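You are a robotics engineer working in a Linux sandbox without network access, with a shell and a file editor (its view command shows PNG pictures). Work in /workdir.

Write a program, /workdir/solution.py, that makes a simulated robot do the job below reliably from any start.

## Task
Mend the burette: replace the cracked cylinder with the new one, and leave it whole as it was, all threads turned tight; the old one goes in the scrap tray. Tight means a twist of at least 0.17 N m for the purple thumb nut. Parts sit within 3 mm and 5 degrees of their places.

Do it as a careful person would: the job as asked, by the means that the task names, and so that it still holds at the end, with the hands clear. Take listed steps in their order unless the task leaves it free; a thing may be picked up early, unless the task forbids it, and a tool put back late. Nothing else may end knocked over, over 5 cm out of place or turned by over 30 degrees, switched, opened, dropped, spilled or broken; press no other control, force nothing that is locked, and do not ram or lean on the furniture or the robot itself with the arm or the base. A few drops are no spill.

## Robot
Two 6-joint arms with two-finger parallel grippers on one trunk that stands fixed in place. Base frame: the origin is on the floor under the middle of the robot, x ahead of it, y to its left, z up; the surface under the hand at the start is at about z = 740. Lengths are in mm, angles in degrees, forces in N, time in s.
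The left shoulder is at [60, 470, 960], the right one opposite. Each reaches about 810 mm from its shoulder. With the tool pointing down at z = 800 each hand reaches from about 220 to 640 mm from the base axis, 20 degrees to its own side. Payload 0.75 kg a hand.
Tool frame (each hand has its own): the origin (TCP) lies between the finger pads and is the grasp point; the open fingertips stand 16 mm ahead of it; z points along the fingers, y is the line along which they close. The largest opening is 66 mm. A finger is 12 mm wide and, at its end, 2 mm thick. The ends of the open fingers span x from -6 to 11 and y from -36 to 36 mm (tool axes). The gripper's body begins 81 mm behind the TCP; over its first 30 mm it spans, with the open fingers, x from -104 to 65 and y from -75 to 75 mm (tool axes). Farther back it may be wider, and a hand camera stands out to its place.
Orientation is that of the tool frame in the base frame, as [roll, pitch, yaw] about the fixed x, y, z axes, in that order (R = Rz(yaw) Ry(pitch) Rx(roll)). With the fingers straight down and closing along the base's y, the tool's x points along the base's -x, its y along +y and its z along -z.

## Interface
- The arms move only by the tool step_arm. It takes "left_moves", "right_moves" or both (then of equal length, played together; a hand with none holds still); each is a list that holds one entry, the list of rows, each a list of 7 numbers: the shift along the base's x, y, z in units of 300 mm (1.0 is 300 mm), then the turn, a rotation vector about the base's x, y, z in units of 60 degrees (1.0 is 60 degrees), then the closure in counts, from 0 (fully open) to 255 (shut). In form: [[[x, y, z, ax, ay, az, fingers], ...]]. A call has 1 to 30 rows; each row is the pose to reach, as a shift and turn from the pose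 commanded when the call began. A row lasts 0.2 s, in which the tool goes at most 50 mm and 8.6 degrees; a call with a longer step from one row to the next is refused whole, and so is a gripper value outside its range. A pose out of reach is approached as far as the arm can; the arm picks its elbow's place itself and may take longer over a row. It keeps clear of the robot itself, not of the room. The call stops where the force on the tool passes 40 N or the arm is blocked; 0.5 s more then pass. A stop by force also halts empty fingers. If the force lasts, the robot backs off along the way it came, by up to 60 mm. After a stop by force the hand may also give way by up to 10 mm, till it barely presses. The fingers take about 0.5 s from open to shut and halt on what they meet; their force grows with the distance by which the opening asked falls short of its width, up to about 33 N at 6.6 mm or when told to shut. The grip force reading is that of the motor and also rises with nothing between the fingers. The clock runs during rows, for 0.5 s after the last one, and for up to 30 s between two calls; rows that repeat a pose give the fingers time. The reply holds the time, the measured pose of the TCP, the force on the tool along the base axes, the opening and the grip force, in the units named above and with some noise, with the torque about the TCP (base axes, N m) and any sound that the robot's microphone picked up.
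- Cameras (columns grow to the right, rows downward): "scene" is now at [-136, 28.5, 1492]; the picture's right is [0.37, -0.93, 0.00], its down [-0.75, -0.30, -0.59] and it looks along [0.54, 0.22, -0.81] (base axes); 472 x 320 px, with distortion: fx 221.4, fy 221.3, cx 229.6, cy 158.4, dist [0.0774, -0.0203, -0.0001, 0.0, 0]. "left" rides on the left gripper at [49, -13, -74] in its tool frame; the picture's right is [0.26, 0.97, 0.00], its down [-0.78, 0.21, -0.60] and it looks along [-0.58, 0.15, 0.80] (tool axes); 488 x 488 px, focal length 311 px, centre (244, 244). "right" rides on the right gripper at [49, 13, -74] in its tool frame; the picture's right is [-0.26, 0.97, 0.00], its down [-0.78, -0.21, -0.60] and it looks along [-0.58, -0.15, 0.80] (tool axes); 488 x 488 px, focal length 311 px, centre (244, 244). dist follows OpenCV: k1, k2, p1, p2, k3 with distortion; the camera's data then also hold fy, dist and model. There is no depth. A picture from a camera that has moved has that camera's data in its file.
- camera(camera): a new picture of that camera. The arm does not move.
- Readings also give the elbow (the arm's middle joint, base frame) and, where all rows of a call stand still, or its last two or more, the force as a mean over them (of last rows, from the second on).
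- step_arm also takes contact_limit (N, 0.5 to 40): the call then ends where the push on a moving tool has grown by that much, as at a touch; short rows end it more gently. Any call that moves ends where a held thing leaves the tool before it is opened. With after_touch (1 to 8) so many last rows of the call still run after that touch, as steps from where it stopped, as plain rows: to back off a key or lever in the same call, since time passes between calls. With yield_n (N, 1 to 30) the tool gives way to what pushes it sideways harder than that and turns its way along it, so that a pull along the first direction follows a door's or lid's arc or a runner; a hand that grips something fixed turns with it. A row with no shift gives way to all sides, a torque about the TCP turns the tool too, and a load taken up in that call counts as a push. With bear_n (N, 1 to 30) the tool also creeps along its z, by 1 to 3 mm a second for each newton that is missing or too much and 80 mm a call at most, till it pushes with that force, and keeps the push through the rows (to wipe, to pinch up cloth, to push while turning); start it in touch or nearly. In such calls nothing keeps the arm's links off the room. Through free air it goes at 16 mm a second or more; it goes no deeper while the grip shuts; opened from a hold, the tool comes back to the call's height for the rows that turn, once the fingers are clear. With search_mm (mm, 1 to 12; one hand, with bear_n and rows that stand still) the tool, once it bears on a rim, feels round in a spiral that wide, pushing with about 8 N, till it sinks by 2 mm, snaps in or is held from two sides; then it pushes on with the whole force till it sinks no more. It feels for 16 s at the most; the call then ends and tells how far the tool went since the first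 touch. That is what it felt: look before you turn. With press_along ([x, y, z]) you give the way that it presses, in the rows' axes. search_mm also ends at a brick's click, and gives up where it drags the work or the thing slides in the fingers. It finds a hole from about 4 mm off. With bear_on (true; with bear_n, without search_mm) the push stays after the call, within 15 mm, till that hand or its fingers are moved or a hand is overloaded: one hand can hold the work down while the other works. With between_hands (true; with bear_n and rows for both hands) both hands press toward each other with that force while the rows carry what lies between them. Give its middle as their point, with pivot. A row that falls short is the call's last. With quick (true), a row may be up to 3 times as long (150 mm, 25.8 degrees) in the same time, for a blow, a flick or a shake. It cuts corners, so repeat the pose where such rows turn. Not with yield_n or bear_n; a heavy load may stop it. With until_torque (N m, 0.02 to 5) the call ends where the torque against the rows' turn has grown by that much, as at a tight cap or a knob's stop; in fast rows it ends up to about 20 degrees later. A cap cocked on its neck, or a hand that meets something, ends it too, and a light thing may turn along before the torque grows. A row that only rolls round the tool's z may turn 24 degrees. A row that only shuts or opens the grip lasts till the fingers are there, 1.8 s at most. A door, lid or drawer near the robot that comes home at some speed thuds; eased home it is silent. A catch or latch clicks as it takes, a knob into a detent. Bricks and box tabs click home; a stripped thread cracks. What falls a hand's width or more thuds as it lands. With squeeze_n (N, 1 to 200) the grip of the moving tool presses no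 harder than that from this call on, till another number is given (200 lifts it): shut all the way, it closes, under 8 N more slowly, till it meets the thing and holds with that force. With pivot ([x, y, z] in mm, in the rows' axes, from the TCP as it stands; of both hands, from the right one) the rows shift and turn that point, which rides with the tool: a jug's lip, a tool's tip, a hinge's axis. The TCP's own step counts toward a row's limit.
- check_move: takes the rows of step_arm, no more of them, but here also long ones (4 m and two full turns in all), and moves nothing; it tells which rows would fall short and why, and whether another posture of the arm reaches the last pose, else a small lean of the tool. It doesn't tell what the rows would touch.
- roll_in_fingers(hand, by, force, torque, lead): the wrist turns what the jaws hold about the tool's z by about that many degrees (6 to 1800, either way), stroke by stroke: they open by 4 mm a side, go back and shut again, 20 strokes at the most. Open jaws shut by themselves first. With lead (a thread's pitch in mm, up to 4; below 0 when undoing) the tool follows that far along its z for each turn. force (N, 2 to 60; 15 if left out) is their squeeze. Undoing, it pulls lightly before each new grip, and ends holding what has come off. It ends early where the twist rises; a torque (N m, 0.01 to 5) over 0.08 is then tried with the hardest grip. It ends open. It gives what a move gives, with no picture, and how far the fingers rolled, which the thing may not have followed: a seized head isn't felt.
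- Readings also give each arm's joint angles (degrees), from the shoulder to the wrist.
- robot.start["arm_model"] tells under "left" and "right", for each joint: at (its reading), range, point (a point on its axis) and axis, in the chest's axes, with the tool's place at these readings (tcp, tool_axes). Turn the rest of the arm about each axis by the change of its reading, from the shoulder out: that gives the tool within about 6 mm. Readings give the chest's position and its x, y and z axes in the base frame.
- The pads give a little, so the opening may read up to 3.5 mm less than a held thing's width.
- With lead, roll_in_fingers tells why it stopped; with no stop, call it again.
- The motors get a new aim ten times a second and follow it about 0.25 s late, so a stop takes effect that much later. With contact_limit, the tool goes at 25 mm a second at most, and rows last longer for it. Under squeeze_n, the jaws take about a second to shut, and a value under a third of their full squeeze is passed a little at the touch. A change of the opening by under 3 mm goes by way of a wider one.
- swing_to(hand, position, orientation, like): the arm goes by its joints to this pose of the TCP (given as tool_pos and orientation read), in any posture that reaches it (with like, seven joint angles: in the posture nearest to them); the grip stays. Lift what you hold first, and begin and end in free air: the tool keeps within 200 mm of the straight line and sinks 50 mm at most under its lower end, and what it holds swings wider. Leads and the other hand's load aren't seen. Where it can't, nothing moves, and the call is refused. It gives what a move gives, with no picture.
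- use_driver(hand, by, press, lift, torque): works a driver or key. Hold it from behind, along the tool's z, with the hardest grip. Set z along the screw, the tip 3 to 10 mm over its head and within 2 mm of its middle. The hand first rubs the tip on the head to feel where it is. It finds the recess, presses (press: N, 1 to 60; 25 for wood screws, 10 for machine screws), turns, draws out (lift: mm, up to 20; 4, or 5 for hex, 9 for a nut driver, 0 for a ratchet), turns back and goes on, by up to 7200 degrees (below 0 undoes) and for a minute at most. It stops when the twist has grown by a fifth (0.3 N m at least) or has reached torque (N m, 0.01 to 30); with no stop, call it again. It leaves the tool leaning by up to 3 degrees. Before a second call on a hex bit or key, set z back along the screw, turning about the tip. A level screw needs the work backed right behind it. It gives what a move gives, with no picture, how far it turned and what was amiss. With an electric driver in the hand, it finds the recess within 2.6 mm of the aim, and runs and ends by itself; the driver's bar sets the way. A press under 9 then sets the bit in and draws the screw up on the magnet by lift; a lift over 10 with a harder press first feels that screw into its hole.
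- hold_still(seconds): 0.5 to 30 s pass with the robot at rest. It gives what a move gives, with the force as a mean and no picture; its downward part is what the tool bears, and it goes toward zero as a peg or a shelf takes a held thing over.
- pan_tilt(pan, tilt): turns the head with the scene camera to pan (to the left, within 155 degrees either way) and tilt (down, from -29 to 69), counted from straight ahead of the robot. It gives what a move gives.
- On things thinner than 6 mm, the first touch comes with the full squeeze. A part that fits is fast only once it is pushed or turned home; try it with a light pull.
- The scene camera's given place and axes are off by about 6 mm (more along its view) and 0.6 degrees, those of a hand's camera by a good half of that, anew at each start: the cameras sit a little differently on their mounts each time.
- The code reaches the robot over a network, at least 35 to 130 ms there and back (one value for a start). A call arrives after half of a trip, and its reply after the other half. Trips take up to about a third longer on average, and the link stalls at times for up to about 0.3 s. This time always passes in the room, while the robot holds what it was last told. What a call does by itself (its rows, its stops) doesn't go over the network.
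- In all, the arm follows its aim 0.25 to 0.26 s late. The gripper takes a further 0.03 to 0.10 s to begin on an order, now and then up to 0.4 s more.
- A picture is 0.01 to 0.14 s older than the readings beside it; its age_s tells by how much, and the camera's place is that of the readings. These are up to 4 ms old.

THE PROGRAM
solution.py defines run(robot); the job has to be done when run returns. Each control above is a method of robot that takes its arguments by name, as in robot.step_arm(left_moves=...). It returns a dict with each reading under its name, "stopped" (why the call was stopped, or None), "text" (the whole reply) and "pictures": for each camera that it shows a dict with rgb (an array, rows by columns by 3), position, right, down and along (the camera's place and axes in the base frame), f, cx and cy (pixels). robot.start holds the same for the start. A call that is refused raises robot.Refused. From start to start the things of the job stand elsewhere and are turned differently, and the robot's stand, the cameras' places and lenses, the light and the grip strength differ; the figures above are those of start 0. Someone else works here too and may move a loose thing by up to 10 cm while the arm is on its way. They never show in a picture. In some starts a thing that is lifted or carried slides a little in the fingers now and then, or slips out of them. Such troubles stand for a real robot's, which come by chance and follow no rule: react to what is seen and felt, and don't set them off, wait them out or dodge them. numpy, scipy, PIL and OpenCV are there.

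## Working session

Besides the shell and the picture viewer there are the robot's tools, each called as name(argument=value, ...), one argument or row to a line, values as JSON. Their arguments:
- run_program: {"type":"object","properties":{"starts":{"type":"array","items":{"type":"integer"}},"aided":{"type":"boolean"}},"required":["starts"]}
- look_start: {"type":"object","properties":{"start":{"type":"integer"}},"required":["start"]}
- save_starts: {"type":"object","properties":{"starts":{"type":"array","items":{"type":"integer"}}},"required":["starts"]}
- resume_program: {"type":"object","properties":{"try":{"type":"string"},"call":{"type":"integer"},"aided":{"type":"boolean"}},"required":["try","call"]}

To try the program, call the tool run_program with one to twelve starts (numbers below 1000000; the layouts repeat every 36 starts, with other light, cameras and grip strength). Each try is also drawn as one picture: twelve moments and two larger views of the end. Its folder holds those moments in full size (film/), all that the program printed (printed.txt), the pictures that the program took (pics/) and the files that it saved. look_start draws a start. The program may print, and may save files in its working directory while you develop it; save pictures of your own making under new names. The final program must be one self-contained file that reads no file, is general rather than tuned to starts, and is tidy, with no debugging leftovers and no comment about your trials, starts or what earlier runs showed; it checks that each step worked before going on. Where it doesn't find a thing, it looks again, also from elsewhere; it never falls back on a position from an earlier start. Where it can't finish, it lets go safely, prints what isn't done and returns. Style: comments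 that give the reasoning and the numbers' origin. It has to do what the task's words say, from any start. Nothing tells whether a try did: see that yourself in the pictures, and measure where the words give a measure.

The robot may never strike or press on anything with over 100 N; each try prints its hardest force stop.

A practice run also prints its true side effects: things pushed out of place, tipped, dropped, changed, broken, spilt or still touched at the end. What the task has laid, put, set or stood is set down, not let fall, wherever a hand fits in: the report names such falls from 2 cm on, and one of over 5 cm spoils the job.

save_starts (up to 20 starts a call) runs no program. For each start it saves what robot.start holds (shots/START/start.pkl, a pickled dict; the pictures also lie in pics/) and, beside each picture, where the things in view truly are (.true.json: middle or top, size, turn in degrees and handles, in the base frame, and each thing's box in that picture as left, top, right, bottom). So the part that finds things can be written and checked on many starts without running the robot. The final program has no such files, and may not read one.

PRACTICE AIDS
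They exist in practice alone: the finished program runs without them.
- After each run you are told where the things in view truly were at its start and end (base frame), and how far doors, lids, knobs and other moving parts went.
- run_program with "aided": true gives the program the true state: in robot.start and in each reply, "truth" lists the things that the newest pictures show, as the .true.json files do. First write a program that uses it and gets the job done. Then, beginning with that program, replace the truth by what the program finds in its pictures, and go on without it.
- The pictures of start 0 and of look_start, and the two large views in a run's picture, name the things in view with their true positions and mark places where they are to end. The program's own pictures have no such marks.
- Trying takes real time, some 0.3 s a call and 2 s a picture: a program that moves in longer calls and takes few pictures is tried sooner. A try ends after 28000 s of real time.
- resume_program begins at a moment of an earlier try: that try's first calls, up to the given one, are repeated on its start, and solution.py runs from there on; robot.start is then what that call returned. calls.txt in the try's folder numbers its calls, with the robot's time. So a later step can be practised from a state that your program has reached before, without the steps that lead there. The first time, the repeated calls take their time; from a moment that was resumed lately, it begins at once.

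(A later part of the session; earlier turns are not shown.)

```bash
cd /workdir && cat dev/src/10_geom.py dev/src/20_shapes.py dev/src/30_view.py
```

```text
import contextlib
import copy
import itertools

import cv2
import numpy as np
from numpy.linalg import inv, norm
from scipy.spatial.transform import Rotation


class Trouble(Exception):
    """A step did not work; the text says what was seen or felt."""


# ---------------------------------------------------------------------------------------------
# Poses: 4 x 4 matrices, in mm and degrees
# ---------------------------------------------------------------------------------------------

def pose(position=(0, 0, 0), rotation=np.eye(3)):
    result = np.eye(4)
    result[:3, :3], result[:3, 3] = rotation, position
    return result


def shift(x=0, y=0, z=0):
    return pose((x, y, z))


def turn(axis, degrees):
    """A turn about "x", "y" or "z"."""
    i, j = {"x": (1, 2), "y": (2, 0), "z": (0, 1)}[axis]
    result = np.eye(4)
    result[i, i] = result[j, j] = np.cos(np.radians(degrees))
    result[j, i] = np.sin(np.radians(degrees))
    result[i, j] = -result[j, i]
    return result


def from_six(six):
    """The pose of a shift and a rotation vector."""
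    return pose(six[:3], Rotation.from_rotvec(six[3:], degrees=True).as_matrix())


def to_six(frame):
    return np.r_[frame[:3, 3], Rotation.from_matrix(frame[:3, :3]).as_rotvec(degrees=True)]


def apply(frame, points):
    return np.asarray(points) @ frame[:3, :3].T + frame[:3, 3]


def between(start, end, part):
    return start @ from_six(part * to_six(inv(start) @ end))


def unit(vectors):
    return vectors / (norm(vectors, axis=-1, keepdims=True) + 1e-12)


def bearing(vector):
    return np.degrees(np.arctan2(vector[1], vector[0]))


def wrap(degrees):
    return (degrees + 180) % 360 - 180


def tilt(frame):
    """The angle of a frame's z axis from straight up."""
    return np.degrees(np.arccos(np.clip(frame[2, 2], -1, 1)))


def is_tipping(frame):
    """Whether a round part in this pose is neither on an end nor on its side."""
    return 5 < tilt(frame) % 90 < 85


def grid(*ranges):
    return np.stack(np.meshgrid(*ranges, indexing="ij"), -1).reshape(-1, len(ranges)).astype(float)


DOWN = turn("y", 180)  # fingers down, the hand camera on the robot's side of them


# ---------------------------------------------------------------------------------------------
# Shapes of the parts, measured in close pictures from several sides
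# ---------------------------------------------------------------------------------------------

# Colours as View gives them (brightness, magenta, warmth; the bare table is 1, 0, 0), for a
# solid's sides and for what faces up.
BARE = (1.0, 0.03, 0.0)
SLATE = ((0.6, 0.22, -0.04), (1.1, 0.45, -0.06))
BLACK = ((0.41, 0.13, -0.02), (0.54, 0.2, 0.02))
GRAPHITE = ((0.52, 0.2, 0.0), (0.6, 0.23, 0.0))
STEEL = ((0.66, 0.27, 0.0), (1.2, 0.42, 0.1))
WHITE = ((1.15, 0.35, 0.08), (1.5, 0.48, 0.1))
PURPLE = ((0.56, 0.7, -0.02), (1.03, 1.1, 0.0))
LEVER = ((0.7, 0.85, 0.0),) * 2
SHADE = ((0.3, 0.2, 0.0),) * 2
GLASS = ((1.22, 0.25, 0.04), (1.4, 0.35, 0.06))
BORE = (GLASS[0], GLASS[0])
ORANGE = ((0.82, 0.4, 0.75),) * 2
RED = ((0.9, 1.5, 1.1),) * 2

TABLE = 740.0         # the table top in the base frame; the heights below count from it
DECK = 28.0           # where the cylinder's foot sits on the burette
SEAT = 88.0           # the underside of the valve head
STUD_Y = 44.0         # the studs stand this far to either side of the piston
NUT_SEAT = 103.0      # the top of the valve head
THREAD = 6.0          # a nut comes free this much higher, at 1 mm a turn
STUD_TOP = 114.5
PISTON_TOP = 53.5
TRAY_FLOOR = 4.0
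NUT_RADIUS, NUT_HEIGHT = 12.5, 15.0
TUBE_RADIUS, TUBE_HEIGHT = 15.0, 60.0


class Solid:
    """A convex body between two level polygons. Without colours it only hides other bodies."""

    def __init__(self, lower, upper, low, high, colours, smooth=False):
        count = len(lower)
        lower, upper = np.c_[lower, np.full(count, low, float)], np.c_[upper, np.full(count, high, float)]
        this = np.arange(count)
        after = (this + 1) % count
        self.colours, self.corners = colours, np.vstack([lower, upper])
        self.middle = self.corners.mean(0)
        self.size = norm(self.corners - self.middle, axis=1).max()
        # Faces: the sides, then the bottom, then the top.
        normals = unit(np.vstack([np.cross(lower[after] - lower, upper - lower), (0, 0, 1), (0, 0, 1)]))
        on_face = np.vstack([lower, lower[0], upper[0]])
        self.normals = normals * np.sign(((on_face - self.middle) * normals).sum(1))[:, None]
        self.offsets = (self.normals * on_face).sum(1)
        self.edge_from = np.vstack([lower, upper, lower])
        self.edge_to = np.vstack([lower[after], upper[after], upper])
        self.edge_faces = np.c_[np.tile(this, 3), np.r_[[count] * count, [count + 1] * count, (this - 1) % count]]
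        self.edge_sharp = np.r_[[True] * (2 * count), [not smooth] * count]

    def hit(self, origin, rays):
        """Which of the rays enter the body, how far along, and the normals of the faces there."""
        toward = self.middle - origin
        near = np.flatnonzero((rays @ toward) ** 2 > (toward @ toward - self.size ** 2) * (rays ** 2 @ (1, 1, 1)))
        slope = self.normals @ rays[near].T + 1e-12
        reach = (self.offsets - self.normals @ origin)[:, None] / slope
        entries = np.where(slope < 0, reach, -np.inf)
        entry, leave = entries.max(0), np.where(slope > 0, reach, np.inf).min(0)
        meets = (0 < entry) & (entry < leave)
        return near[meets], entry[meets], self.normals[entries[:, meets].argmax(0)]

    def distance(self, points):
        """How far points lie outside the body; a little short of it beyond the corners."""
        return (points @ self.normals.T - self.offsets).max(-1)


def prism(outline, low, high, colours):
    return Solid(outline, outline, low, high, colours)


def block(half_x, half_y, low, high, colours, x=0, y=0):
    return prism(np.array([(1, 1), (-1, 1), (-1, -1), (1, -1)]) * (half_x, half_y) + (x, y), low, high, colours)


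def rod(radius, low, high, colours, y=0, top_radius=None):
    angles = np.linspace(0, 2 * np.pi, 32 if radius > 8 else 16, endpoint=False)
    ring = np.c_[np.cos(angles), np.sin(angles)]
    return Solid(ring * radius + (0, y), ring * (top_radius or radius) + (0, y), low, high, colours, smooth=True)


def corners(shape):
    return np.vstack([solid.corners for solid in shape])


def surface(solid):
    """Points on a solid's edges and underside, close enough that no stud gets between them."""
    rim = np.linspace(solid.edge_from, solid.edge_to, 8 if len(solid.corners) < 20 else 3)[:-1].reshape(-1, 3)
    return np.vstack([rim, rim[rim[:, 2] == rim[:, 2].min()] * (0.4, 0.8, 0)])


def moved(shape, y, z):
    result = copy.deepcopy(shape)
    for solid in result:
        solid.offsets = solid.offsets + solid.normals @ (0, y, z)
        for points in (solid.middle, solid.corners, solid.edge_from, solid.edge_to):
            points += (0, y, z)
    return result


def distance(points, bodies):
    """How far points lie from the nearest of some (shape, pose) pairs."""
    nearest = np.full(np.shape(points)[:-1], np.inf)
    for shape, frame in bodies:
        local = apply(inv(frame), points)
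        for solid in shape:
            nearest = np.minimum(nearest, solid.distance(local))
    return nearest


# Each shape has its origin in the middle of its underside; the studs lie along y.
BASE_SHAPE = [block(55.9, 63, 20.7, 26.9, SLATE), block(54.7, 61.8, 5, 20.7, WHITE), block(11.8, 82, 0, 2.9, WHITE),
              rod(10.3, 26.9, 38, BLACK), rod(10.7, 38, 51, WHITE), rod(10.7, 51, PISTON_TOP, WHITE, top_radius=8.2)]
for stud_y in (-STUD_Y, STUD_Y):
    BASE_SHAPE += [rod(6.4, 26.9, SEAT - 1, STEEL, stud_y), rod(3, SEAT - 1, NUT_SEAT, None, stud_y),
                   rod(3.1, NUT_SEAT, STUD_TOP, (WHITE[1],) * 2, stud_y)]
HEAD_OUTLINE = np.array([(18, 50.6), (12.6, 56), (-12.6, 56), (-18, 50.6)])
HEAD_SHAPE = [prism(np.vstack([HEAD_OUTLINE, -HEAD_OUTLINE]), 0, NUT_SEAT - SEAT, GRAPHITE), rod(9.1, 15, 19.4, (GRAPHITE[1], STEEL[1])),
              block(11.5, 3.2, 19.4, 26.2, LEVER), block(21, 5, 2, 13, None), *(rod(3.5, 14, 15.01, SHADE, y) for y in (-STUD_Y, STUD_Y))]
NUT_SHAPE = [rod(NUT_RADIUS, 4.1, NUT_HEIGHT, PURPLE), rod(7, 0, 4.1, PURPLE), rod(3.1, -0.01, NUT_HEIGHT + 0.01, SHADE)]
TUBE_SHAPE = [rod(TUBE_RADIUS, 0, TUBE_HEIGHT, GLASS), rod(11, -0.01, TUBE_HEIGHT + 0.01, BORE)]
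CRACKED_SHAPE = [*TUBE_SHAPE, rod(TUBE_RADIUS + 0.1, 3, 13, ORANGE)]
# The ink on a cylinder, as from and to (degrees from its front), height and thickness: ticks, then numerals.
SCALE = [*((-20 if tick % 2 else -31, -6, 13.7 + 6.6 * tick, 1) for tick in range(7)), (0, 10, 26.9, 4), (0, 22, 40.1, 4), (0, 22, 53.3, 4)]
WHOLE_SHAPE = BASE_SHAPE + moved(HEAD_SHAPE, 0, SEAT) + moved(NUT_SHAPE, STUD_Y, NUT_SEAT) + moved(NUT_SHAPE, -STUD_Y, NUT_SEAT)
TRAY_SHAPE = [block(55, 50, 0, TRAY_FLOOR, RED), *(block(1.5, 50, 0, 28, RED, x=x) for x in (-53.5, 53.5)),
              *(block(55, 1.5, 0, 28, RED, y=y) for y in (-48.5, 48.5))]
# The leaflet leans back from its foot, which is its origin; the robot's own platform stands in the base frame.
LEAFLET_SHAPE = [Solid(*(np.array([(185, 215), (x, 215), (x, -215), (185, -215)]) for x in (0, 125)), 0, 265, None)]
PLATFORM = ([block(205, 600, 0, 835, None)], np.eye(4))

# ---------------------------------------------------------------------------------------------
# Seeing
# ---------------------------------------------------------------------------------------------

def likeness(seen, expected):
    """How alike colours are, from 0 to 1. Brightness counts little: the hands cast shadows."""
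    seen, expected = (np.concatenate([np.log(colour[..., :1] + 0.01), colour[..., 1:] / (colour[..., :1] + 0.01)], -1)
                      for colour in (np.asarray(seen), np.asarray(expected)))
    return np.exp(-0.5 * (((seen - expected) / ((0.4, 0.055, 0.1) + (0, 0.2, 0.25) * abs(expected))) ** 2).sum(-1))


class View:
    """A picture with the best guess of its camera's pose, and its colours relative to the table."""

    def __init__(self, picture, camera=None):
        if camera is None:
            axes = np.column_stack([picture["right"], picture["down"], picture["along"]])
            camera = pose(picture["position"], Rotation.from_matrix(axes).as_matrix())
        self.camera, self.focal = camera, picture["f"]
        self.centre = np.array([picture["cx"], picture["cy"]]) - 0.5
        self.bend = picture["dist"][:2] if "dist" in picture else (0, 0)
        rgb = cv2.GaussianBlur(np.asarray(picture["rgb"], np.float32), (0, 0), 0.8) + 1
        # The table is the only large green thing, so it takes out brightness and colour cast.
        green = (rgb[..., 0] * rgb[..., 2] < 0.84 * rgb[..., 1] ** 2) & (rgb[..., 1] > 60)
        rgb /= np.median(rgb[green], 0) if green.sum() > 500 else np.array([118, 140, 124])
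        red, green, blue = np.moveaxis(rgb, 2, 0)
        self.colour = np.dstack([rgb.mean(2), 2.5 * ((red + blue) / 2 - green), red - blue])
        self.open = np.zeros(red.shape, np.float32)  # 1 where neither frame nor finger is in the way
        self.open[4:-4, 4:-4] = 1
        self.rgb = picture["rgb"]  #D

    def project(self, points, camera=None):
        local = apply(inv(self.camera if camera is None else camera), points)
        flat = local[..., :2] / np.maximum(local[..., 2:], 1)
        square = np.minimum((flat ** 2).sum(-1, keepdims=True), 3)
        return flat * (1 + self.bend[0] * square + self.bend[1] * square ** 2) * self.focal + self.centre

    def rays(self, pixels):
        flat = bent = (np.asarray(pixels) - self.centre) / self.focal
        for _ in range(4):
            square = (flat ** 2).sum(-1, keepdims=True)
            flat = bent / (1 + self.bend[0] * square + self.bend[1] * square ** 2)
        return np.c_[flat, np.ones(len(flat))] @ self.camera[:3, :3].T

    def on_level(self, pixels, height):
        rays, origin = self.rays(pixels), self.camera[:3, 3]
        return origin + rays * ((height - origin[2]) / np.minimum(rays[:, 2:], -1e-3))

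    @staticmethod
    def sample(image, pixels):
        """Values between the pixels, 0 outside; OpenCV wants the places as a table under 32768 long."""
        flat = np.clip(pixels, -99, 9999).reshape(-1, 2).astype(np.float32)
        table = np.pad(flat, ((0, 1024 - len(flat) % 1024), (0, 0))).reshape(-1, 1024, 2)
        values = cv2.remap(image, table, None, cv2.INTER_LINEAR)
        return values.reshape(table.size // 2, -1)[:len(flat)].reshape(pixels.shape[:-1] + image.shape[2:])

    def sees(self, pixels):
        return self.sample(self.open, pixels) > 0.99

    def trace(self, bodies, rays):
        """What each ray meets first among (shape, pose) pairs: how far off, and its colour."""
        nearest, colour = np.full(len(rays), np.inf), np.tile(BARE, (len(rays), 1))
        for shape, frame in bodies:
            origin, local = apply(inv(frame), self.camera[:3, 3]), rays @ frame[:3, :3]
            for solid in shape:
                hits, reach, normals = solid.hit(origin, local)
                first = reach < nearest[hits]
                nearest[hits[first]] = reach[first]
                colour[hits[first]] = np.array(solid.colours)[(normals[first] @ frame[2, :3] > 0.75) * 1] if solid.colours else np.nan
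        return nearest, colour

    def expect(self, bodies):
        """Note for each pixel how near the known bodies are there, and how well they or the table explain it."""
        rows, columns = self.open.shape
        depth, colour = self.trace(bodies, self.rays(grid(np.arange(1.5, rows, 4), np.arange(1.5, columns, 4))[:, ::-1]))
        coarse = np.c_[np.minimum(depth, 9999), colour].reshape(len(np.arange(1.5, rows, 4)), -1, 4).astype(np.float32)
        fine = cv2.resize(coarse, (columns, rows), interpolation=cv2.INTER_NEAREST)
        explained = np.nan_to_num(likeness(self.colour, fine[..., 1:]), nan=0.5)
        self.known = np.dstack([self.open, fine[..., 0], explained]).astype(np.float32)

    def match(self, shape, frame, shifts=((0, 0, 0),)):
        """For each shift of a body: how much better it explains its pixels than what is known, and its share in sight.

        Its colour must also end at its outline, or any large patch of that colour would do.
        """
        pixels = self.project(apply(frame, corners(shape)))
        step = np.ptp(pixels, axis=0).max() / 14
        ranges = [np.arange(low - 2.5 * step, high + 3 * step, step) for low, high in zip(pixels.min(0), pixels.max(0))]
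        rays = self.rays(grid(*ranges))
        depth, colour = self.trace([(shape, frame)], rays)
        inside = np.isfinite(depth + colour[:, 0])
        if inside.sum() < 10:
            return np.zeros(len(shifts)), np.zeros(len(shifts))
        around = cv2.dilate(inside.reshape(len(ranges[0]), -1).astype(np.uint8), np.ones((5, 5))).ravel() > np.isfinite(depth)
        depth[~inside], colour[~inside] = depth[inside].mean(), np.median(colour[inside], 0)
        points = (self.camera[:3, 3] + rays * depth[:, None])[inside | around] + np.array(shifts)[:, None]
        colour, inside = colour[inside | around], inside[inside | around]
        pixels = self.project(points)
        free, known_depth, explained = np.moveaxis(self.sample(self.known, pixels), 2, 0)
        seen = (free > 0.99) & (apply(inv(self.camera), points)[..., 2] < known_depth + 5)
        gain = (likeness(self.sample(self.colour, pixels), colour) - explained) * seen
        share = seen[:, inside].mean(1)
        spill = np.maximum(gain[:, ~inside], 0).sum(1) / (seen[:, ~inside].sum(1) + 1)
        return gain[:, inside].mean(1) / np.maximum(share, 0.6) - spill, share

    def search(self, shape, rests, spots):
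        """The likeliest few poses of a body that lies in one of the rests (poses over the origin) on one of the spots."""
        found = []
        colours = np.array([colour for solid in shape if solid.colours for colour in solid.colours])
        for rest in rests:
            pixels = self.project(spots + apply(rest, shape[0].middle))
            free, _, explained = self.sample(self.known, pixels).T
            likely = spots[(free > 0.99) & (likeness(self.sample(self.colour, pixels)[:, None], colours).max(1) > explained + 0.1)]
            # A body looks much the same within a fifth of the camera's height, so one drawing serves such a patch.
            patches = np.round(likely * 5 / (self.camera[2, 3] - TABLE)) @ (1, 1e3, 1e6)
            for patch in (likely[patches == number] for number in np.unique(patches)):
                scores = self.match(shape, pose(patch.mean(0)) @ rest, patch - patch.mean(0))[0]
                found.append((scores.max(), pose(patch[scores.argmax()]) @ rest))
        found.sort(key=lambda entry: -entry[0])
        note("search", getattr(self, "number", ""), [(round(float(score), 2), frame[:3, 3]) for score, frame in found[:3]])  #D
        return [frame for score, frame in found[:6] if score > 0.15]

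    def outline(self, bodies, others=(), spacing=3.0):
        """Points on the bodies' visible edges, the way across each edge, and the colour step there."""
        origin, points, tangents = self.camera[:3, 3], [], []
        for shape, frame in bodies:
            for solid in (solid for solid in shape if solid.colours):
                facing = (solid.normals @ apply(inv(frame), origin) > solid.offsets)[solid.edge_faces].sum(1)
                shown = (facing == 1) | ((facing == 2) & solid.edge_sharp)
                start, end = apply(frame, solid.edge_from[shown]), apply(frame, solid.edge_to[shown])
                length = np.minimum(norm(self.project(end) - self.project(start), axis=1), 600)
                run = np.r_[0, np.cumsum(length)]
                at = np.arange(spacing / 2, run[-1], spacing)
                edge = np.searchsorted(run, at) - 1
                points.append(start[edge] + (end - start)[edge] * ((at - run[edge]) / length[edge])[:, None])
                tangents.append(unit(end - start)[edge])
        points, tangents = np.vstack(points), np.vstack(tangents)
        pixels = self.project(points)
        across = unit(self.project(points + 0.1 * tangents) - pixels)[:, ::-1] * (-1, 1)
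        # An edge is of use where both sides roughly keep their colour for 3 px, about twice the blur.
        everything = [*bodies, *others]
        sides = [self.trace(everything, self.rays(pixels + across * k))[1] for k in (-3, -0.6, 0.6, 3)]
        step = sides[2] - sides[1]
        change = np.maximum(norm(sides[1] - sides[0], axis=1), norm(sides[3] - sides[2], axis=1))
        keep = (self.trace(everything, points - origin)[0] > 0.997) & (norm(step, axis=1) > np.maximum(0.12, 3.5 * change))
        return points[keep], across[keep], step[keep]

    def edges(self, pixels, across, step, reach):
        """Where a colour step like the expected one lies within reach (px), and a weight for each."""
        places = np.arange(-reach - 1.5, reach + 1.51, 0.5)
        line = pixels[:, None] + across[:, None] * places[:, None]
        along = across[:, None, ::-1] * (-1, 1)
        profile = sum(self.sample(self.colour, line + along * k) for k in (-1.5, 0, 1.5)) / 3
        rise, places = ((profile[:, 4:] - profile[:, :-4]) * unit(step)[:, None]).sum(2), places[2:-2]
        before, here, after = rise[:, :-2], rise[:, 1:-1], rise[:, 2:]
        # Over 2 px a blurred edge rises by a third of its step; more than that is no better.
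        full = norm(step, axis=1) / 3
        worth = np.minimum(here, full[:, None]) * (here >= before) * (here > after) * self.sees(line[:, 3:-3])
        best = np.arange(len(pixels)), (worth * np.exp(-0.5 * (places[1:-1] / reach) ** 2)).argmax(1)
        peak = 0.25 * (before[best] - after[best]) / np.minimum(before[best] - 2 * here[best] + after[best], -1e-6)
        weight = (worth[best] > np.maximum(0.35 * full, 0.025)) * np.minimum(here[best] / 0.12, 1)
        return pixels + across * (places[1:-1][best[1]] + np.clip(peak, -0.5, 0.5))[:, None], weight

    def best_shift(self, pixels, across, step, reach):
        """The shift in the picture (px) at which the edges agree best, and how well they do."""
        stride = max(1.5, reach / 16)
        blurred = cv2.GaussianBlur(self.colour, (0, 0), 0.6 * stride)
        some = slice(None, None, len(pixels) // 150 + 1)
        shifts = grid(*[np.arange(-16, 17) * stride] * 2)
        shifts = shifts[norm(shifts, axis=1) <= reach]
        places, half = pixels[some] + shifts[:, None], across[some] * (stride + 0.5)
        rise = self.sample(blurred, places + half) - self.sample(blurred, places - half)
        agreement = 2 * (rise * step[some]).sum(2) / ((rise ** 2).sum(2) / 0.7 + 0.7 * (step[some] ** 2).sum(1))
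        seen = self.sees(places + half) & self.sees(places - half)
        score = ((np.maximum(agreement, 0) ** 2 - 0.1) * seen).mean(1) * (1 - 0.2 * (shifts ** 2).sum(1) / reach ** 2)
        return shifts[score.argmax()], score.max()

    def fit(self, bodies, anchor, spread, others=(), reach=12):
        """Move the bodies as one until their edges lie on the picture's.

        The move is a shift and turn in the anchor's frame, expected within the covariance
        `spread`. Gives that move, its covariance, and the share and number of the edge points in
        sight that were then found within a pixel or half a millimetre.
        """
        def moving(six):
            return anchor @ from_six(six) @ inv(anchor)

        def outline(six):
            points, across, step = self.outline([(shape, moving(six) @ frame) for shape, frame in bodies], others)
            return apply(inv(moving(six)), points), across, step

        def settle(six, points, across, found, weight, tolerance):
            def misses(six):
                return ((self.project(apply(moving(six), points)) - found) * across).sum(1)
            for _ in range(4):
                miss = misses(six)
                slopes = np.column_stack([misses(six + 0.01 * axis) - miss for axis in np.eye(6)]) / 0.01
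                weighted = slopes.T * weight / (1 + (miss / tolerance) ** 2)
                covariance = inv(weighted @ slopes + inv(spread))
                six = six - covariance @ (weighted @ miss + inv(spread) @ six)
            return six, covariance, misses(six)

        six = np.zeros(6)
        points, across, step = outline(six)
        if len(points) < 12:
            return six, spread, 0, 0
        pixels = self.project(points)
        found = pixels + self.best_shift(pixels, across, step, reach)[0]
        six = settle(six, points, across, found, self.sees(found), np.inf)[0]
        for reaches in ((8, 6), (5, 3), (2, 1.5))[int(reach <= 20):]:
            points, across, step = outline(six)
            if len(points) < 12:
                return six, spread, 0, 0
            for near in reaches:
                found, weight = self.edges(self.project(apply(moving(six), points)), across, step, near)
                six, covariance, miss = settle(six, points, across, found, weight, near / 3)
        points = apply(moving(six), points)
        good = (weight > 0) & (abs(miss) < np.maximum(1, 0.5 * self.focal / norm(points - self.camera[:3, 3], axis=1)))
        self.drawn = getattr(self, "drawn", []) + [(self.project(points), good)]  #D
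        return six, covariance, good.sum() / max(1, self.sees(self.project(points)).sum()), good.sum()


    def scale_bearing(self, foot, others):
        """The bearing of the scale on a cylinder that stands at this pose, or None if it is out of sight."""
        angle, height = grid(range(360), np.arange(9, 58, 0.5)).T
        outward = np.c_[np.cos(np.radians(angle)), np.sin(np.radians(angle)), 0 * angle]
        points = apply(foot, TUBE_RADIUS * outward + height[:, None] * (0, 0, 1))
        rays, pixels = points - self.camera[:3, 3], self.project(points)
        seen = ((unit(rays[:, :2]) * outward[:, :2]).sum(1) < -0.3) & self.sees(pixels) & (self.trace(others, rays)[0] > 1)
        ink = sum((first <= wrap(angle)) * (wrap(angle) <= last) * (abs(height - level) <= thick / 2) / thick ** 0.5
                  for first, last, level, thick in SCALE)

        def streaks(values):
            """The unrolled wall less its local mean up and down: what shows through the glass is mostly upright."""
            wall = cv2.GaussianBlur(values.reshape(360, -1).astype(float), (5, 1), 1)
            return wall - cv2.blur(wall, (13, 1))

        seen, ink = seen.reshape(360, -1), streaks(ink)
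        dark = np.clip(-streaks(self.sample(self.colour, pixels)[:, 0]), -0.1, 0.1) * seen
        inked = abs(ink).sum(1, keepdims=True) > 0
        scores = [(wall * ink).sum() / norm(ink) / np.hypot(norm(wall * inked), 0.5)
                  for wall in (np.roll(dark, -degrees, 0) for degrees in range(360))]
        self.scale = (np.argmax(scores), max(scores), dark)  #D
        note("ink", *self.scale[:2])  #D
        return np.argmax(scores) if max(scores) > 0.33 else None
```

```bash
cd /workdir && cat dev/src/40_arm.py
```

```text
# ---------------------------------------------------------------------------------------------
# The arms
# ---------------------------------------------------------------------------------------------

# Upper arm, forearm and wrist-to-TCP lengths, and the upper arm's crank, from the arm model.
LINKS = np.array([305.85, 300.0, 199.7])
CRANK = 11.23
LOWEST, HIGHEST = (-173, -102, CRANK + 7, -173, -103, -173), (173, 69, 175, 173, 124, 173)
# A joint stays put till its aim is this many degrees away (half the gap between slow sweeps up
# and down): its friction over its stiffness.
SLACK = np.array([0.15, 1.1, 0.44, 0.13, 0.2, 0.25])
# How far the true arm may differ from its readings: shift and turn of the whole arm, the joints'
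# zeros, the give of shoulder and elbow under gravity, and the links' lengths.
ERROR_SPREAD = np.r_[15, 15, 6, 0.4, 0.4, 3, 2, 2, 2, 4, 4, 3, 0.6, 0.6, 2, 2, 2]
# With the elbow straighter than this, the joints' friction reads as a force near the 40 N stop.
LEAST_BEND = 26.0
OPEN = 66.0
FINGERTIP = 16.0
# A finger's outline as the hand camera sees it, in the tool frame with y counted from the pad:
# far inner edge, tip, near outer edge, then its foot. Triangulated from pictures at three openings.
FINGER = np.array([(-28.2, 7.2, -55), (-2.2, 0, 16), (7.64, 0, 16), (7.64, 2.03, 16),
                   (17.3, 23.2, -32.5), (17.3, 60, -32.5), (-28.2, 60, -55)])


def finger(gap, side):
    return (FINGER + (0, gap / 2, 0)) * (1, side, 1)


class Arm:
    """One arm, moved in true coordinates.

    The readings are off by millimetres and degrees, so a Kalman filter learns their errors from
    every look at the burette. Friction is overcome by aiming each joint past its goal by its slack.
    """

    def __init__(self, robot, readings, side):
        self.robot, self.readings, self.side = robot, readings, side
        self.mirror = -1 if side == "left" else 1
        self.shoulder = np.array([60.0, -470.0 * self.mirror, 960.0])
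        self.home = shift(290, -400 * self.mirror, 1040) @ DOWN  # out of the other arm's way and the scene camera's
        self.forget_errors()
        self.mount = inv(self.read_pose()) @ View(robot.start["pictures"][side]).camera
        self.bias, self.slack = np.zeros(6), SLACK.copy()
        self.asked_gap = OPEN
        self.forget_aim()

    # -- kinematics

    def forward(self, joints, links=LINKS):
        waist, shoulder, elbow, twist, wrist, roll = joints
        return (pose(self.shoulder) @ turn("z", self.mirror * waist) @ turn("y", shoulder + CRANK) @ shift(z=links[0])
                @ turn("y", elbow - CRANK) @ shift(z=links[1]) @ turn("z", self.mirror * twist) @ turn("y", wrist)
                @ turn("z", self.mirror * roll) @ shift(z=links[2]))

    def backward(self, tool, links=LINKS):
        """Joint angles for a pose, elbow up; the arm is left straight where it can't reach."""
        upper, fore, hand = links
        wrist = apply(tool, (0, 0, -hand)) - self.shoulder
        bend = np.arccos(np.clip((wrist @ wrist - upper ** 2 - fore ** 2) / (2 * upper * fore), -1, 1))
        slant = np.arctan2(norm(wrist[:2]), wrist[2]) - np.arctan2(fore * np.sin(bend), upper + fore * np.cos(bend))
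        slant, bend = np.degrees([slant, bend])
        rest = inv(turn("z", bearing(wrist)) @ turn("y", slant + bend)) @ tool
        return np.array([self.mirror * bearing(wrist), slant - CRANK, bend + CRANK, self.mirror * bearing(rest[:, 2]),
                         tilt(rest), self.mirror * bearing(rest[2] * (-1, 1, 0, 0))])

    @staticmethod
    def leverage(joints):
        """How level upper arm, forearm and hand lie: their weights' pull goes with it."""
        return np.sin(np.radians([joints[1] + CRANK, joints[1] + joints[2], joints[1] + joints[2] + joints[4]]))

    def sag(self, joints):
        """How far the joints hang below their aims; fitted to readings all over the workspace."""
        upper, fore, hand = self.leverage(joints)
        return self.bias + (0, 1.2 * upper + 0.25 * (fore + hand), 0.5 * fore, 0, 0.4 * hand, 0)

    def joint_errors(self, joints, errors):
        upper, fore, _ = self.leverage(joints)
        return errors[6:12] + (0, errors[12] * upper, errors[13] * fore, 0, 0, 0)

    @staticmethod
    def stand(errors):
        """The error of the whole arm's place, with its turn about the middle of the workspace."""
        middle = shift(450, 0, 800)
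        return middle @ from_six(errors[:6]) @ inv(middle)

    def true_pose(self, joints, errors):
        return self.stand(errors) @ self.forward(joints + self.joint_errors(joints, errors), LINKS + errors[14:17])

    def overreach(self, tool):
        """By how many mm the wrist would lie too far from the shoulder; below 0 where the pose is in reach."""
        upper, fore, hand = LINKS + self.errors[14:17]
        bend = LEAST_BEND + self.errors[8] + self.errors[13]
        return (norm(apply(tool, (0, 0, -hand)) - apply(self.stand(self.errors), self.shoulder))
                - (upper + fore) * np.cos(np.radians(bend / 2)))

    def within_reach(self, tool, pivot=(0, 0, 10)):
        """The pose, leant outward about a point of the tool frame as little as it takes to reach it."""
        point = apply(tool, pivot)
        for _ in range(8):
            excess = self.overreach(tool)
            if excess < 0.05:
                break
            lever = apply(tool, (0, 0, -LINKS[2])) - point
            lean = unit(np.cross(lever, self.shoulder - point)) * min(np.degrees(excess / norm(lever)), 15)
            tool = pose(point) @ from_six(np.r_[0, 0, 0, lean]) @ pose(-point) @ tool
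        return tool

    def solve(self, tool):
        """The readings at which the tool truly has this pose, or the nearest one in reach."""
        true = joints = self.backward(inv(self.stand(self.errors)) @ self.within_reach(tool), LINKS + self.errors[14:17])
        for _ in range(2):
            joints = true - self.joint_errors(joints, self.errors)
        return joints

    def facing(self, point):
        """An upright frame at the point with its x away from the shoulder: there the wrist needs no roll."""
        return pose(point) @ turn("z", bearing(point - self.shoulder))

    def surface(self, gap):
        """Points on the fingers, and on the gripper's body and the camera, both made 6 mm larger than they are."""
        along, across, outward, side = grid(np.linspace(0, 1, 13), np.linspace(0, 1, 4), (0, 0.5, 1), (-1, 1)).T
        fingers = np.c_[-4 - 34 * along + (13 + 52 * along) * across, side * (gap / 2 + (2.5 + 40 * along) * outward),
                        FINGERTIP - 97 * along]
        body = grid(np.linspace(-110, 71, 13), np.linspace(-81, 81, 12), [-75])
        camera = grid(np.linspace(-36, 36, 7), np.linspace(-29, 29, 6), (-30, -10, 10))
        return np.vstack([fingers, body, apply(self.mount, camera)])

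    # -- readings

    def call(self, control, **arguments):
        try:
            reply = getattr(self.robot, control)(**arguments)
        except self.robot.Refused as refusal:
            raise Trouble(f"{control} was refused: {refusal}") from refusal
        self.readings.update(reply)
        return reply

    def read_pose(self):
        angles = self.readings[self.side + "_orientation"]
        return pose(self.readings[self.side + "_tool_pos"], Rotation.from_euler("xyz", angles, degrees=True).as_matrix())

    @property
    def joints(self):
        """From the pose, which is read more finely than the angles, unless the elbow is too straight for that."""
        read = np.delete(self.readings[self.side + "_joint angles"], 2)
        return self.backward(self.read_pose()) if read[2] > CRANK + 6 and read[4] > 5 else read

    @property
    def tool(self):
        return self.true_pose(self.joints, self.errors)

    @property
    def gap(self):
        return self.readings[self.side + "_finger_gap"]

    # -- the hand camera

    def look(self):
        view = View(self.call("camera", camera=self.side)["pictures"][self.side], self.tool @ self.mount)
        for side in (-1, 1):
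            outline = view.project(finger(self.gap, side), self.mount).astype(np.int32)
            cv2.fillPoly(view.open, [outline], 0)
            cv2.polylines(view.open, [outline], True, 0, 11)
        keep_view(self, view)  #D
        return view

    def calibrate_camera(self):
        """Find how the camera sits on the hand from the fingers' edges at two openings."""
        shots = []
        for gap in (20, OPEN):
            self.grip(gap)
            view = View(self.call("camera", camera=self.side)["pictures"][self.side], self.mount)
            points, across = [], []
            for side, (first, count) in itertools.product((-1, 1), ((0, 50), (1, 16), (3, 40))):
                start, end = finger(self.gap, side)[first:first + 2]
                points.append(start + np.linspace(0.12, 0.88, count)[:, None] * (end - start))
                across.append(np.tile(unit(view.project(end) - view.project(start))[::-1] * (side, -side), (count, 1)))
            shots.append((view, np.vstack(points), np.vstack(across)))
        firmness = np.diag(1 / np.array([3, 3, 3, 0.35, 0.35, 0.35]) ** 2) * 0.3
        six = np.zeros(6)
        for reach in (30, 20, 12, 6, 3, 2):
            found = [view.edges(view.project(points, self.mount @ from_six(six)), across,
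                                np.tile((0.65, 0, 0), (len(points), 1)), reach) for view, points, across in shots]
            weight = np.concatenate([weight for _, weight in found])

            def misses(six):
                return np.concatenate([((view.project(points, self.mount @ from_six(six)) - pixels) * across).sum(1)
                                       for (view, points, across), (pixels, _) in zip(shots, found)])
            for _ in range(5):
                miss = misses(six)
                slopes = np.column_stack([misses(six + 0.01 * axis) - miss for axis in np.eye(6)]) / 0.01
                weighted = slopes.T * weight / (1 + (4 * miss / reach) ** 2)
                six -= inv(weighted @ slopes + firmness) @ (weighted @ miss + firmness @ six)
        share = ((abs(miss) < 0.8) & (weight > 0)).mean()
        note("mount", self.side, six, share, (self.mount @ from_six(six))[:3, 3])  #D
        if share > 0.55:
            self.mount = self.mount @ from_six(six)
        return share > 0.55

    def forget_errors(self):
        self.errors, self.doubt = np.zeros(len(ERROR_SPREAD)), np.diag(ERROR_SPREAD ** 2)

    def locate(self, view, bodies, others=()):
        """Correct the arm's errors by where the fixed bodies show in the view. Tells whether they did."""
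        joints, tool = self.joints, self.tool
        slopes = np.column_stack([to_six(inv(tool) @ self.true_pose(joints, self.errors + 0.01 * axis))
                                  for axis in np.eye(len(self.errors))]) / 0.01
        spread = slopes @ self.doubt @ slopes.T + np.diag(np.array([0.1, 0.1, 0.1, 0.05, 0.05, 0.05]) ** 2)
        reach = np.clip(22 * np.sqrt(np.trace(spread[3:, 3:])), 12, 110)
        # Points along one edge err alike, so the picture counts a fifth against what is known.
        six, covariance, share, count = view.fit(bodies, tool, spread / 5, others, reach)
        note("locate", self.side, "pic", view.number, six, "share %.2f" % share, count, "sd", np.sqrt(np.diag(covariance)))  #D
        if share < 0.6 or count < (40 if reach < 15 else 60):
            return False
        gain = self.doubt @ slopes.T @ inv(spread)
        self.doubt -= gain @ (spread - 5 * covariance) @ gain.T
        seen = tool @ inv(from_six(six))
        self.errors += gain @ to_six(inv(tool) @ seen)
        if norm(six[3:]) > 1:  # too large a step to be linear
            self.errors += gain @ to_six(inv(self.tool) @ seen)
        view.camera = seen @ self.mount
        view.located = (joints, seen, covariance)  #D
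        return True

    # -- moving

    def forget_aim(self):
        """The rows count from the pose last commanded, which isn't told: guess it from the readings."""
        self.aim = self.forward(self.joints - self.sag(self.joints))
        self.lag_doubt = np.diag(np.r_[3, 3, 6, 0.4, 0.4, 0.4, 0.1 + 0.2 * SLACK, 0.03 + 0.15 * SLACK] ** 2)

    def aim_for(self, joints, ways=0):
        """The aim that brings the joints to these angles, going these ways (+1, -1, or 0 for at rest)."""
        return joints - self.sag(joints) + self.slack * ways

    def split(self, start, end):
        """Poses from some joint angles to others, a row apart: 50 mm and 8.6 degrees at most, or 24 for a mere roll."""
        widest = 23.7 if abs(end - start)[:5].max() < 1e-5 else 8.5
        for count in itertools.count(int(abs(end - start)[5] / 23.7) + 1):
            poses = [self.forward(joints) for joints in np.linspace(start, end, count + 1)]
            steps = (to_six(inv(one) @ other) for one, other in zip(poses, poses[1:]))
            if all(norm(step[:3]) < 40 and norm(step[3:]) < widest for step in steps):
                return poses[1:]

    def send(self, steps, **options):
        """Command (joint aims, opening) steps, split into rows that are short enough. Gives why it stopped, if it did."""
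        poses, closures, last = [], [], self.backward(self.aim)
        for aim, self.asked_gap in steps:
            aim = np.clip(aim, LOWEST, HIGHEST)
            rows = self.split(last, aim)
            poses += rows
            closures += [float(np.clip(255 * (1 - self.asked_gap / 65.5), 0, 255))] * len(rows)
            last = aim
        for first in range(0, len(poses), 30):
            rows = [[*((end[:3, 3] - self.aim[:3, 3]) / 300).tolist(), *(to_six(end @ inv(self.aim))[3:] / 60).tolist(), closure]
                    for end, closure in zip(poses[first:first + 30], closures[first:first + 30])]
            reply = self.call("step_arm", **{self.side + "_moves": [rows]}, **options)
            self.aim = poses[first + len(rows) - 1]
            if reply["stopped"]:
                self.forget_aim()
                return reply["stopped"]
        return None

    def grip(self, gap):
        """Ask for this opening; the fingers press with 5 N for each mm that they can't close."""
        return self.send([(self.backward(self.aim), gap)] * 2)

    def follow(self, path, free=True, before=()):
        """Lead the joints along a path; free tells that nothing hinders them, so their lag can be learnt."""
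        start = self.joints
        ways = np.clip(np.diff([start, *path], axis=0) * len(path) / 0.06, -1, 1) ** 3
        # First take up the slack, and at the end let it go again: a joint left under strain creeps.
        goals = [np.r_[start[:5], path[0][5]] if before else start, *path, path[-1], path[-1]]
        ways = [ways[0], *ways, ways[-1], 0]
        stopped = self.send([*before, *((self.aim_for(goal, way), before[-1][1] if before else self.asked_gap)
                                        for goal, way in zip(goals, ways))])
        travel = abs(self.joints - start)
        # What the error model leaves out grows with the way gone: about 0.3 mm in 10 degrees.
        self.doubt[:6, :6] += np.diag(np.array([0.1, 0.1, 0.1, 0.02, 0.02, 0.02]) ** 2) * (0.5 + travel[:5].max() + travel[5] / 100)
        if free and not stopped:
            self.learn_lag(self.joints - path[-1], ways[-2], travel[:5].max())
        note("follow", self.side, self.tool[:3, 3], "err", self.tool[:3, 3] - self.true_pose(path[-1], self.errors)[:3, 3], self.joints - path[-1], "F", self.readings[self.side + "_wrist_force"], "gap", self.gap, stopped or "")  #D
        if stopped:
            raise Trouble(f"the {self.side} arm was stopped: {stopped}")

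    def learn_lag(self, miss, ways, travel):
        """A miss comes from a wrong idea of the aim, of a joint's sag or of its slack: a Kalman filter splits it."""
        def shifted(six):
            return pose(six[:3]) @ self.aim @ from_six(np.r_[0, 0, 0, six[3:]])

        slopes = np.column_stack([self.backward(shifted(0.01 * axis)) - self.backward(self.aim) for axis in np.eye(6)]) / 0.01
        mix = np.c_[slopes, np.eye(6), -np.diag(ways)]
        # Each call lands about 0.35 mm and 0.13 degrees off by chance; a joint not led anywhere tells little.
        chance = slopes * np.repeat([0.35 ** 2, 0.13 ** 2], 3) @ slopes.T + np.diag((0.06 + self.slack * (1 - abs(ways))) ** 2)
        self.lag_doubt += np.diag(np.r_[np.zeros(6), 0.002 * SLACK, 0.0002 * SLACK]) * (0.5 + travel)
        gain = self.lag_doubt @ mix.T @ inv(mix @ self.lag_doubt @ mix.T + chance)
        self.lag_doubt -= gain @ mix @ self.lag_doubt
        change = gain @ miss
        self.aim, self.bias = shifted(change[:6]), self.bias + change[6:12]
        self.slack = np.clip(self.slack + change[12:], 0.3 * SLACK, 1.7 * SLACK)

    def line(self, start, end, speed=25):
        """Joint angles along the straight way between two true poses, at speed mm a row (5 rows a second)."""
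        step = to_six(inv(start) @ end)
        rows = int(max(norm(step[:3]) / speed, norm(step[3:]) / 6)) + 1
        return [self.solve(between(start, end, (k + 1) / rows)) for k in range(rows)]

    def move(self, goal, speed=25, free=True):
        self.follow(self.line(self.tool, goal, speed), free)

    def settle(self, goal, within=0.7):
        """Move, and correct till the readings are that near the goal."""
        goal = self.within_reach(goal)
        for _ in range(6):
            miss = to_six(inv(self.tool) @ goal)
            if norm(miss[:3] * (1, 1, 0.6)) < within and norm(miss[3:]) < within:
                break
            self.move(goal)

    def straining(self, lift):
        """The aim at which the tool strains upward by that many mm, or downward.

        The shoulder does it alone: the friction of a nearly straight elbow would read as a large force.
        """
        aim = self.aim_for(self.joints)
        aim[1] -= np.degrees(lift / norm((self.tool[:3, 3] - self.shoulder)[:2])) + np.sign(lift) * self.slack[1]
        return aim

    def stroke(self, roll, gap, lift):
        """Grip, strain up or down, and roll the wrist to this angle."""
        strained = self.straining(lift)
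        self.send([(self.backward(self.aim), gap), (strained, gap), (np.r_[strained[:5], roll], gap)])

    def release(self, gap):
        """Stop straining, or the hand would jump, and open to this gap."""
        rest = self.aim_for(self.joints)
        self.send([(rest, self.asked_gap), *[(rest, gap)] * 3])

    def wind_back(self, roll, gap, goal):
        """Stop straining, open, roll the wrist to this angle, and come to the goal's place and lean."""
        rest = self.aim_for(self.joints)
        self.follow([np.r_[self.solve(goal)[:5], roll]], before=[(rest, self.asked_gap), (rest, gap), (np.r_[rest[:5], roll], gap)])
```

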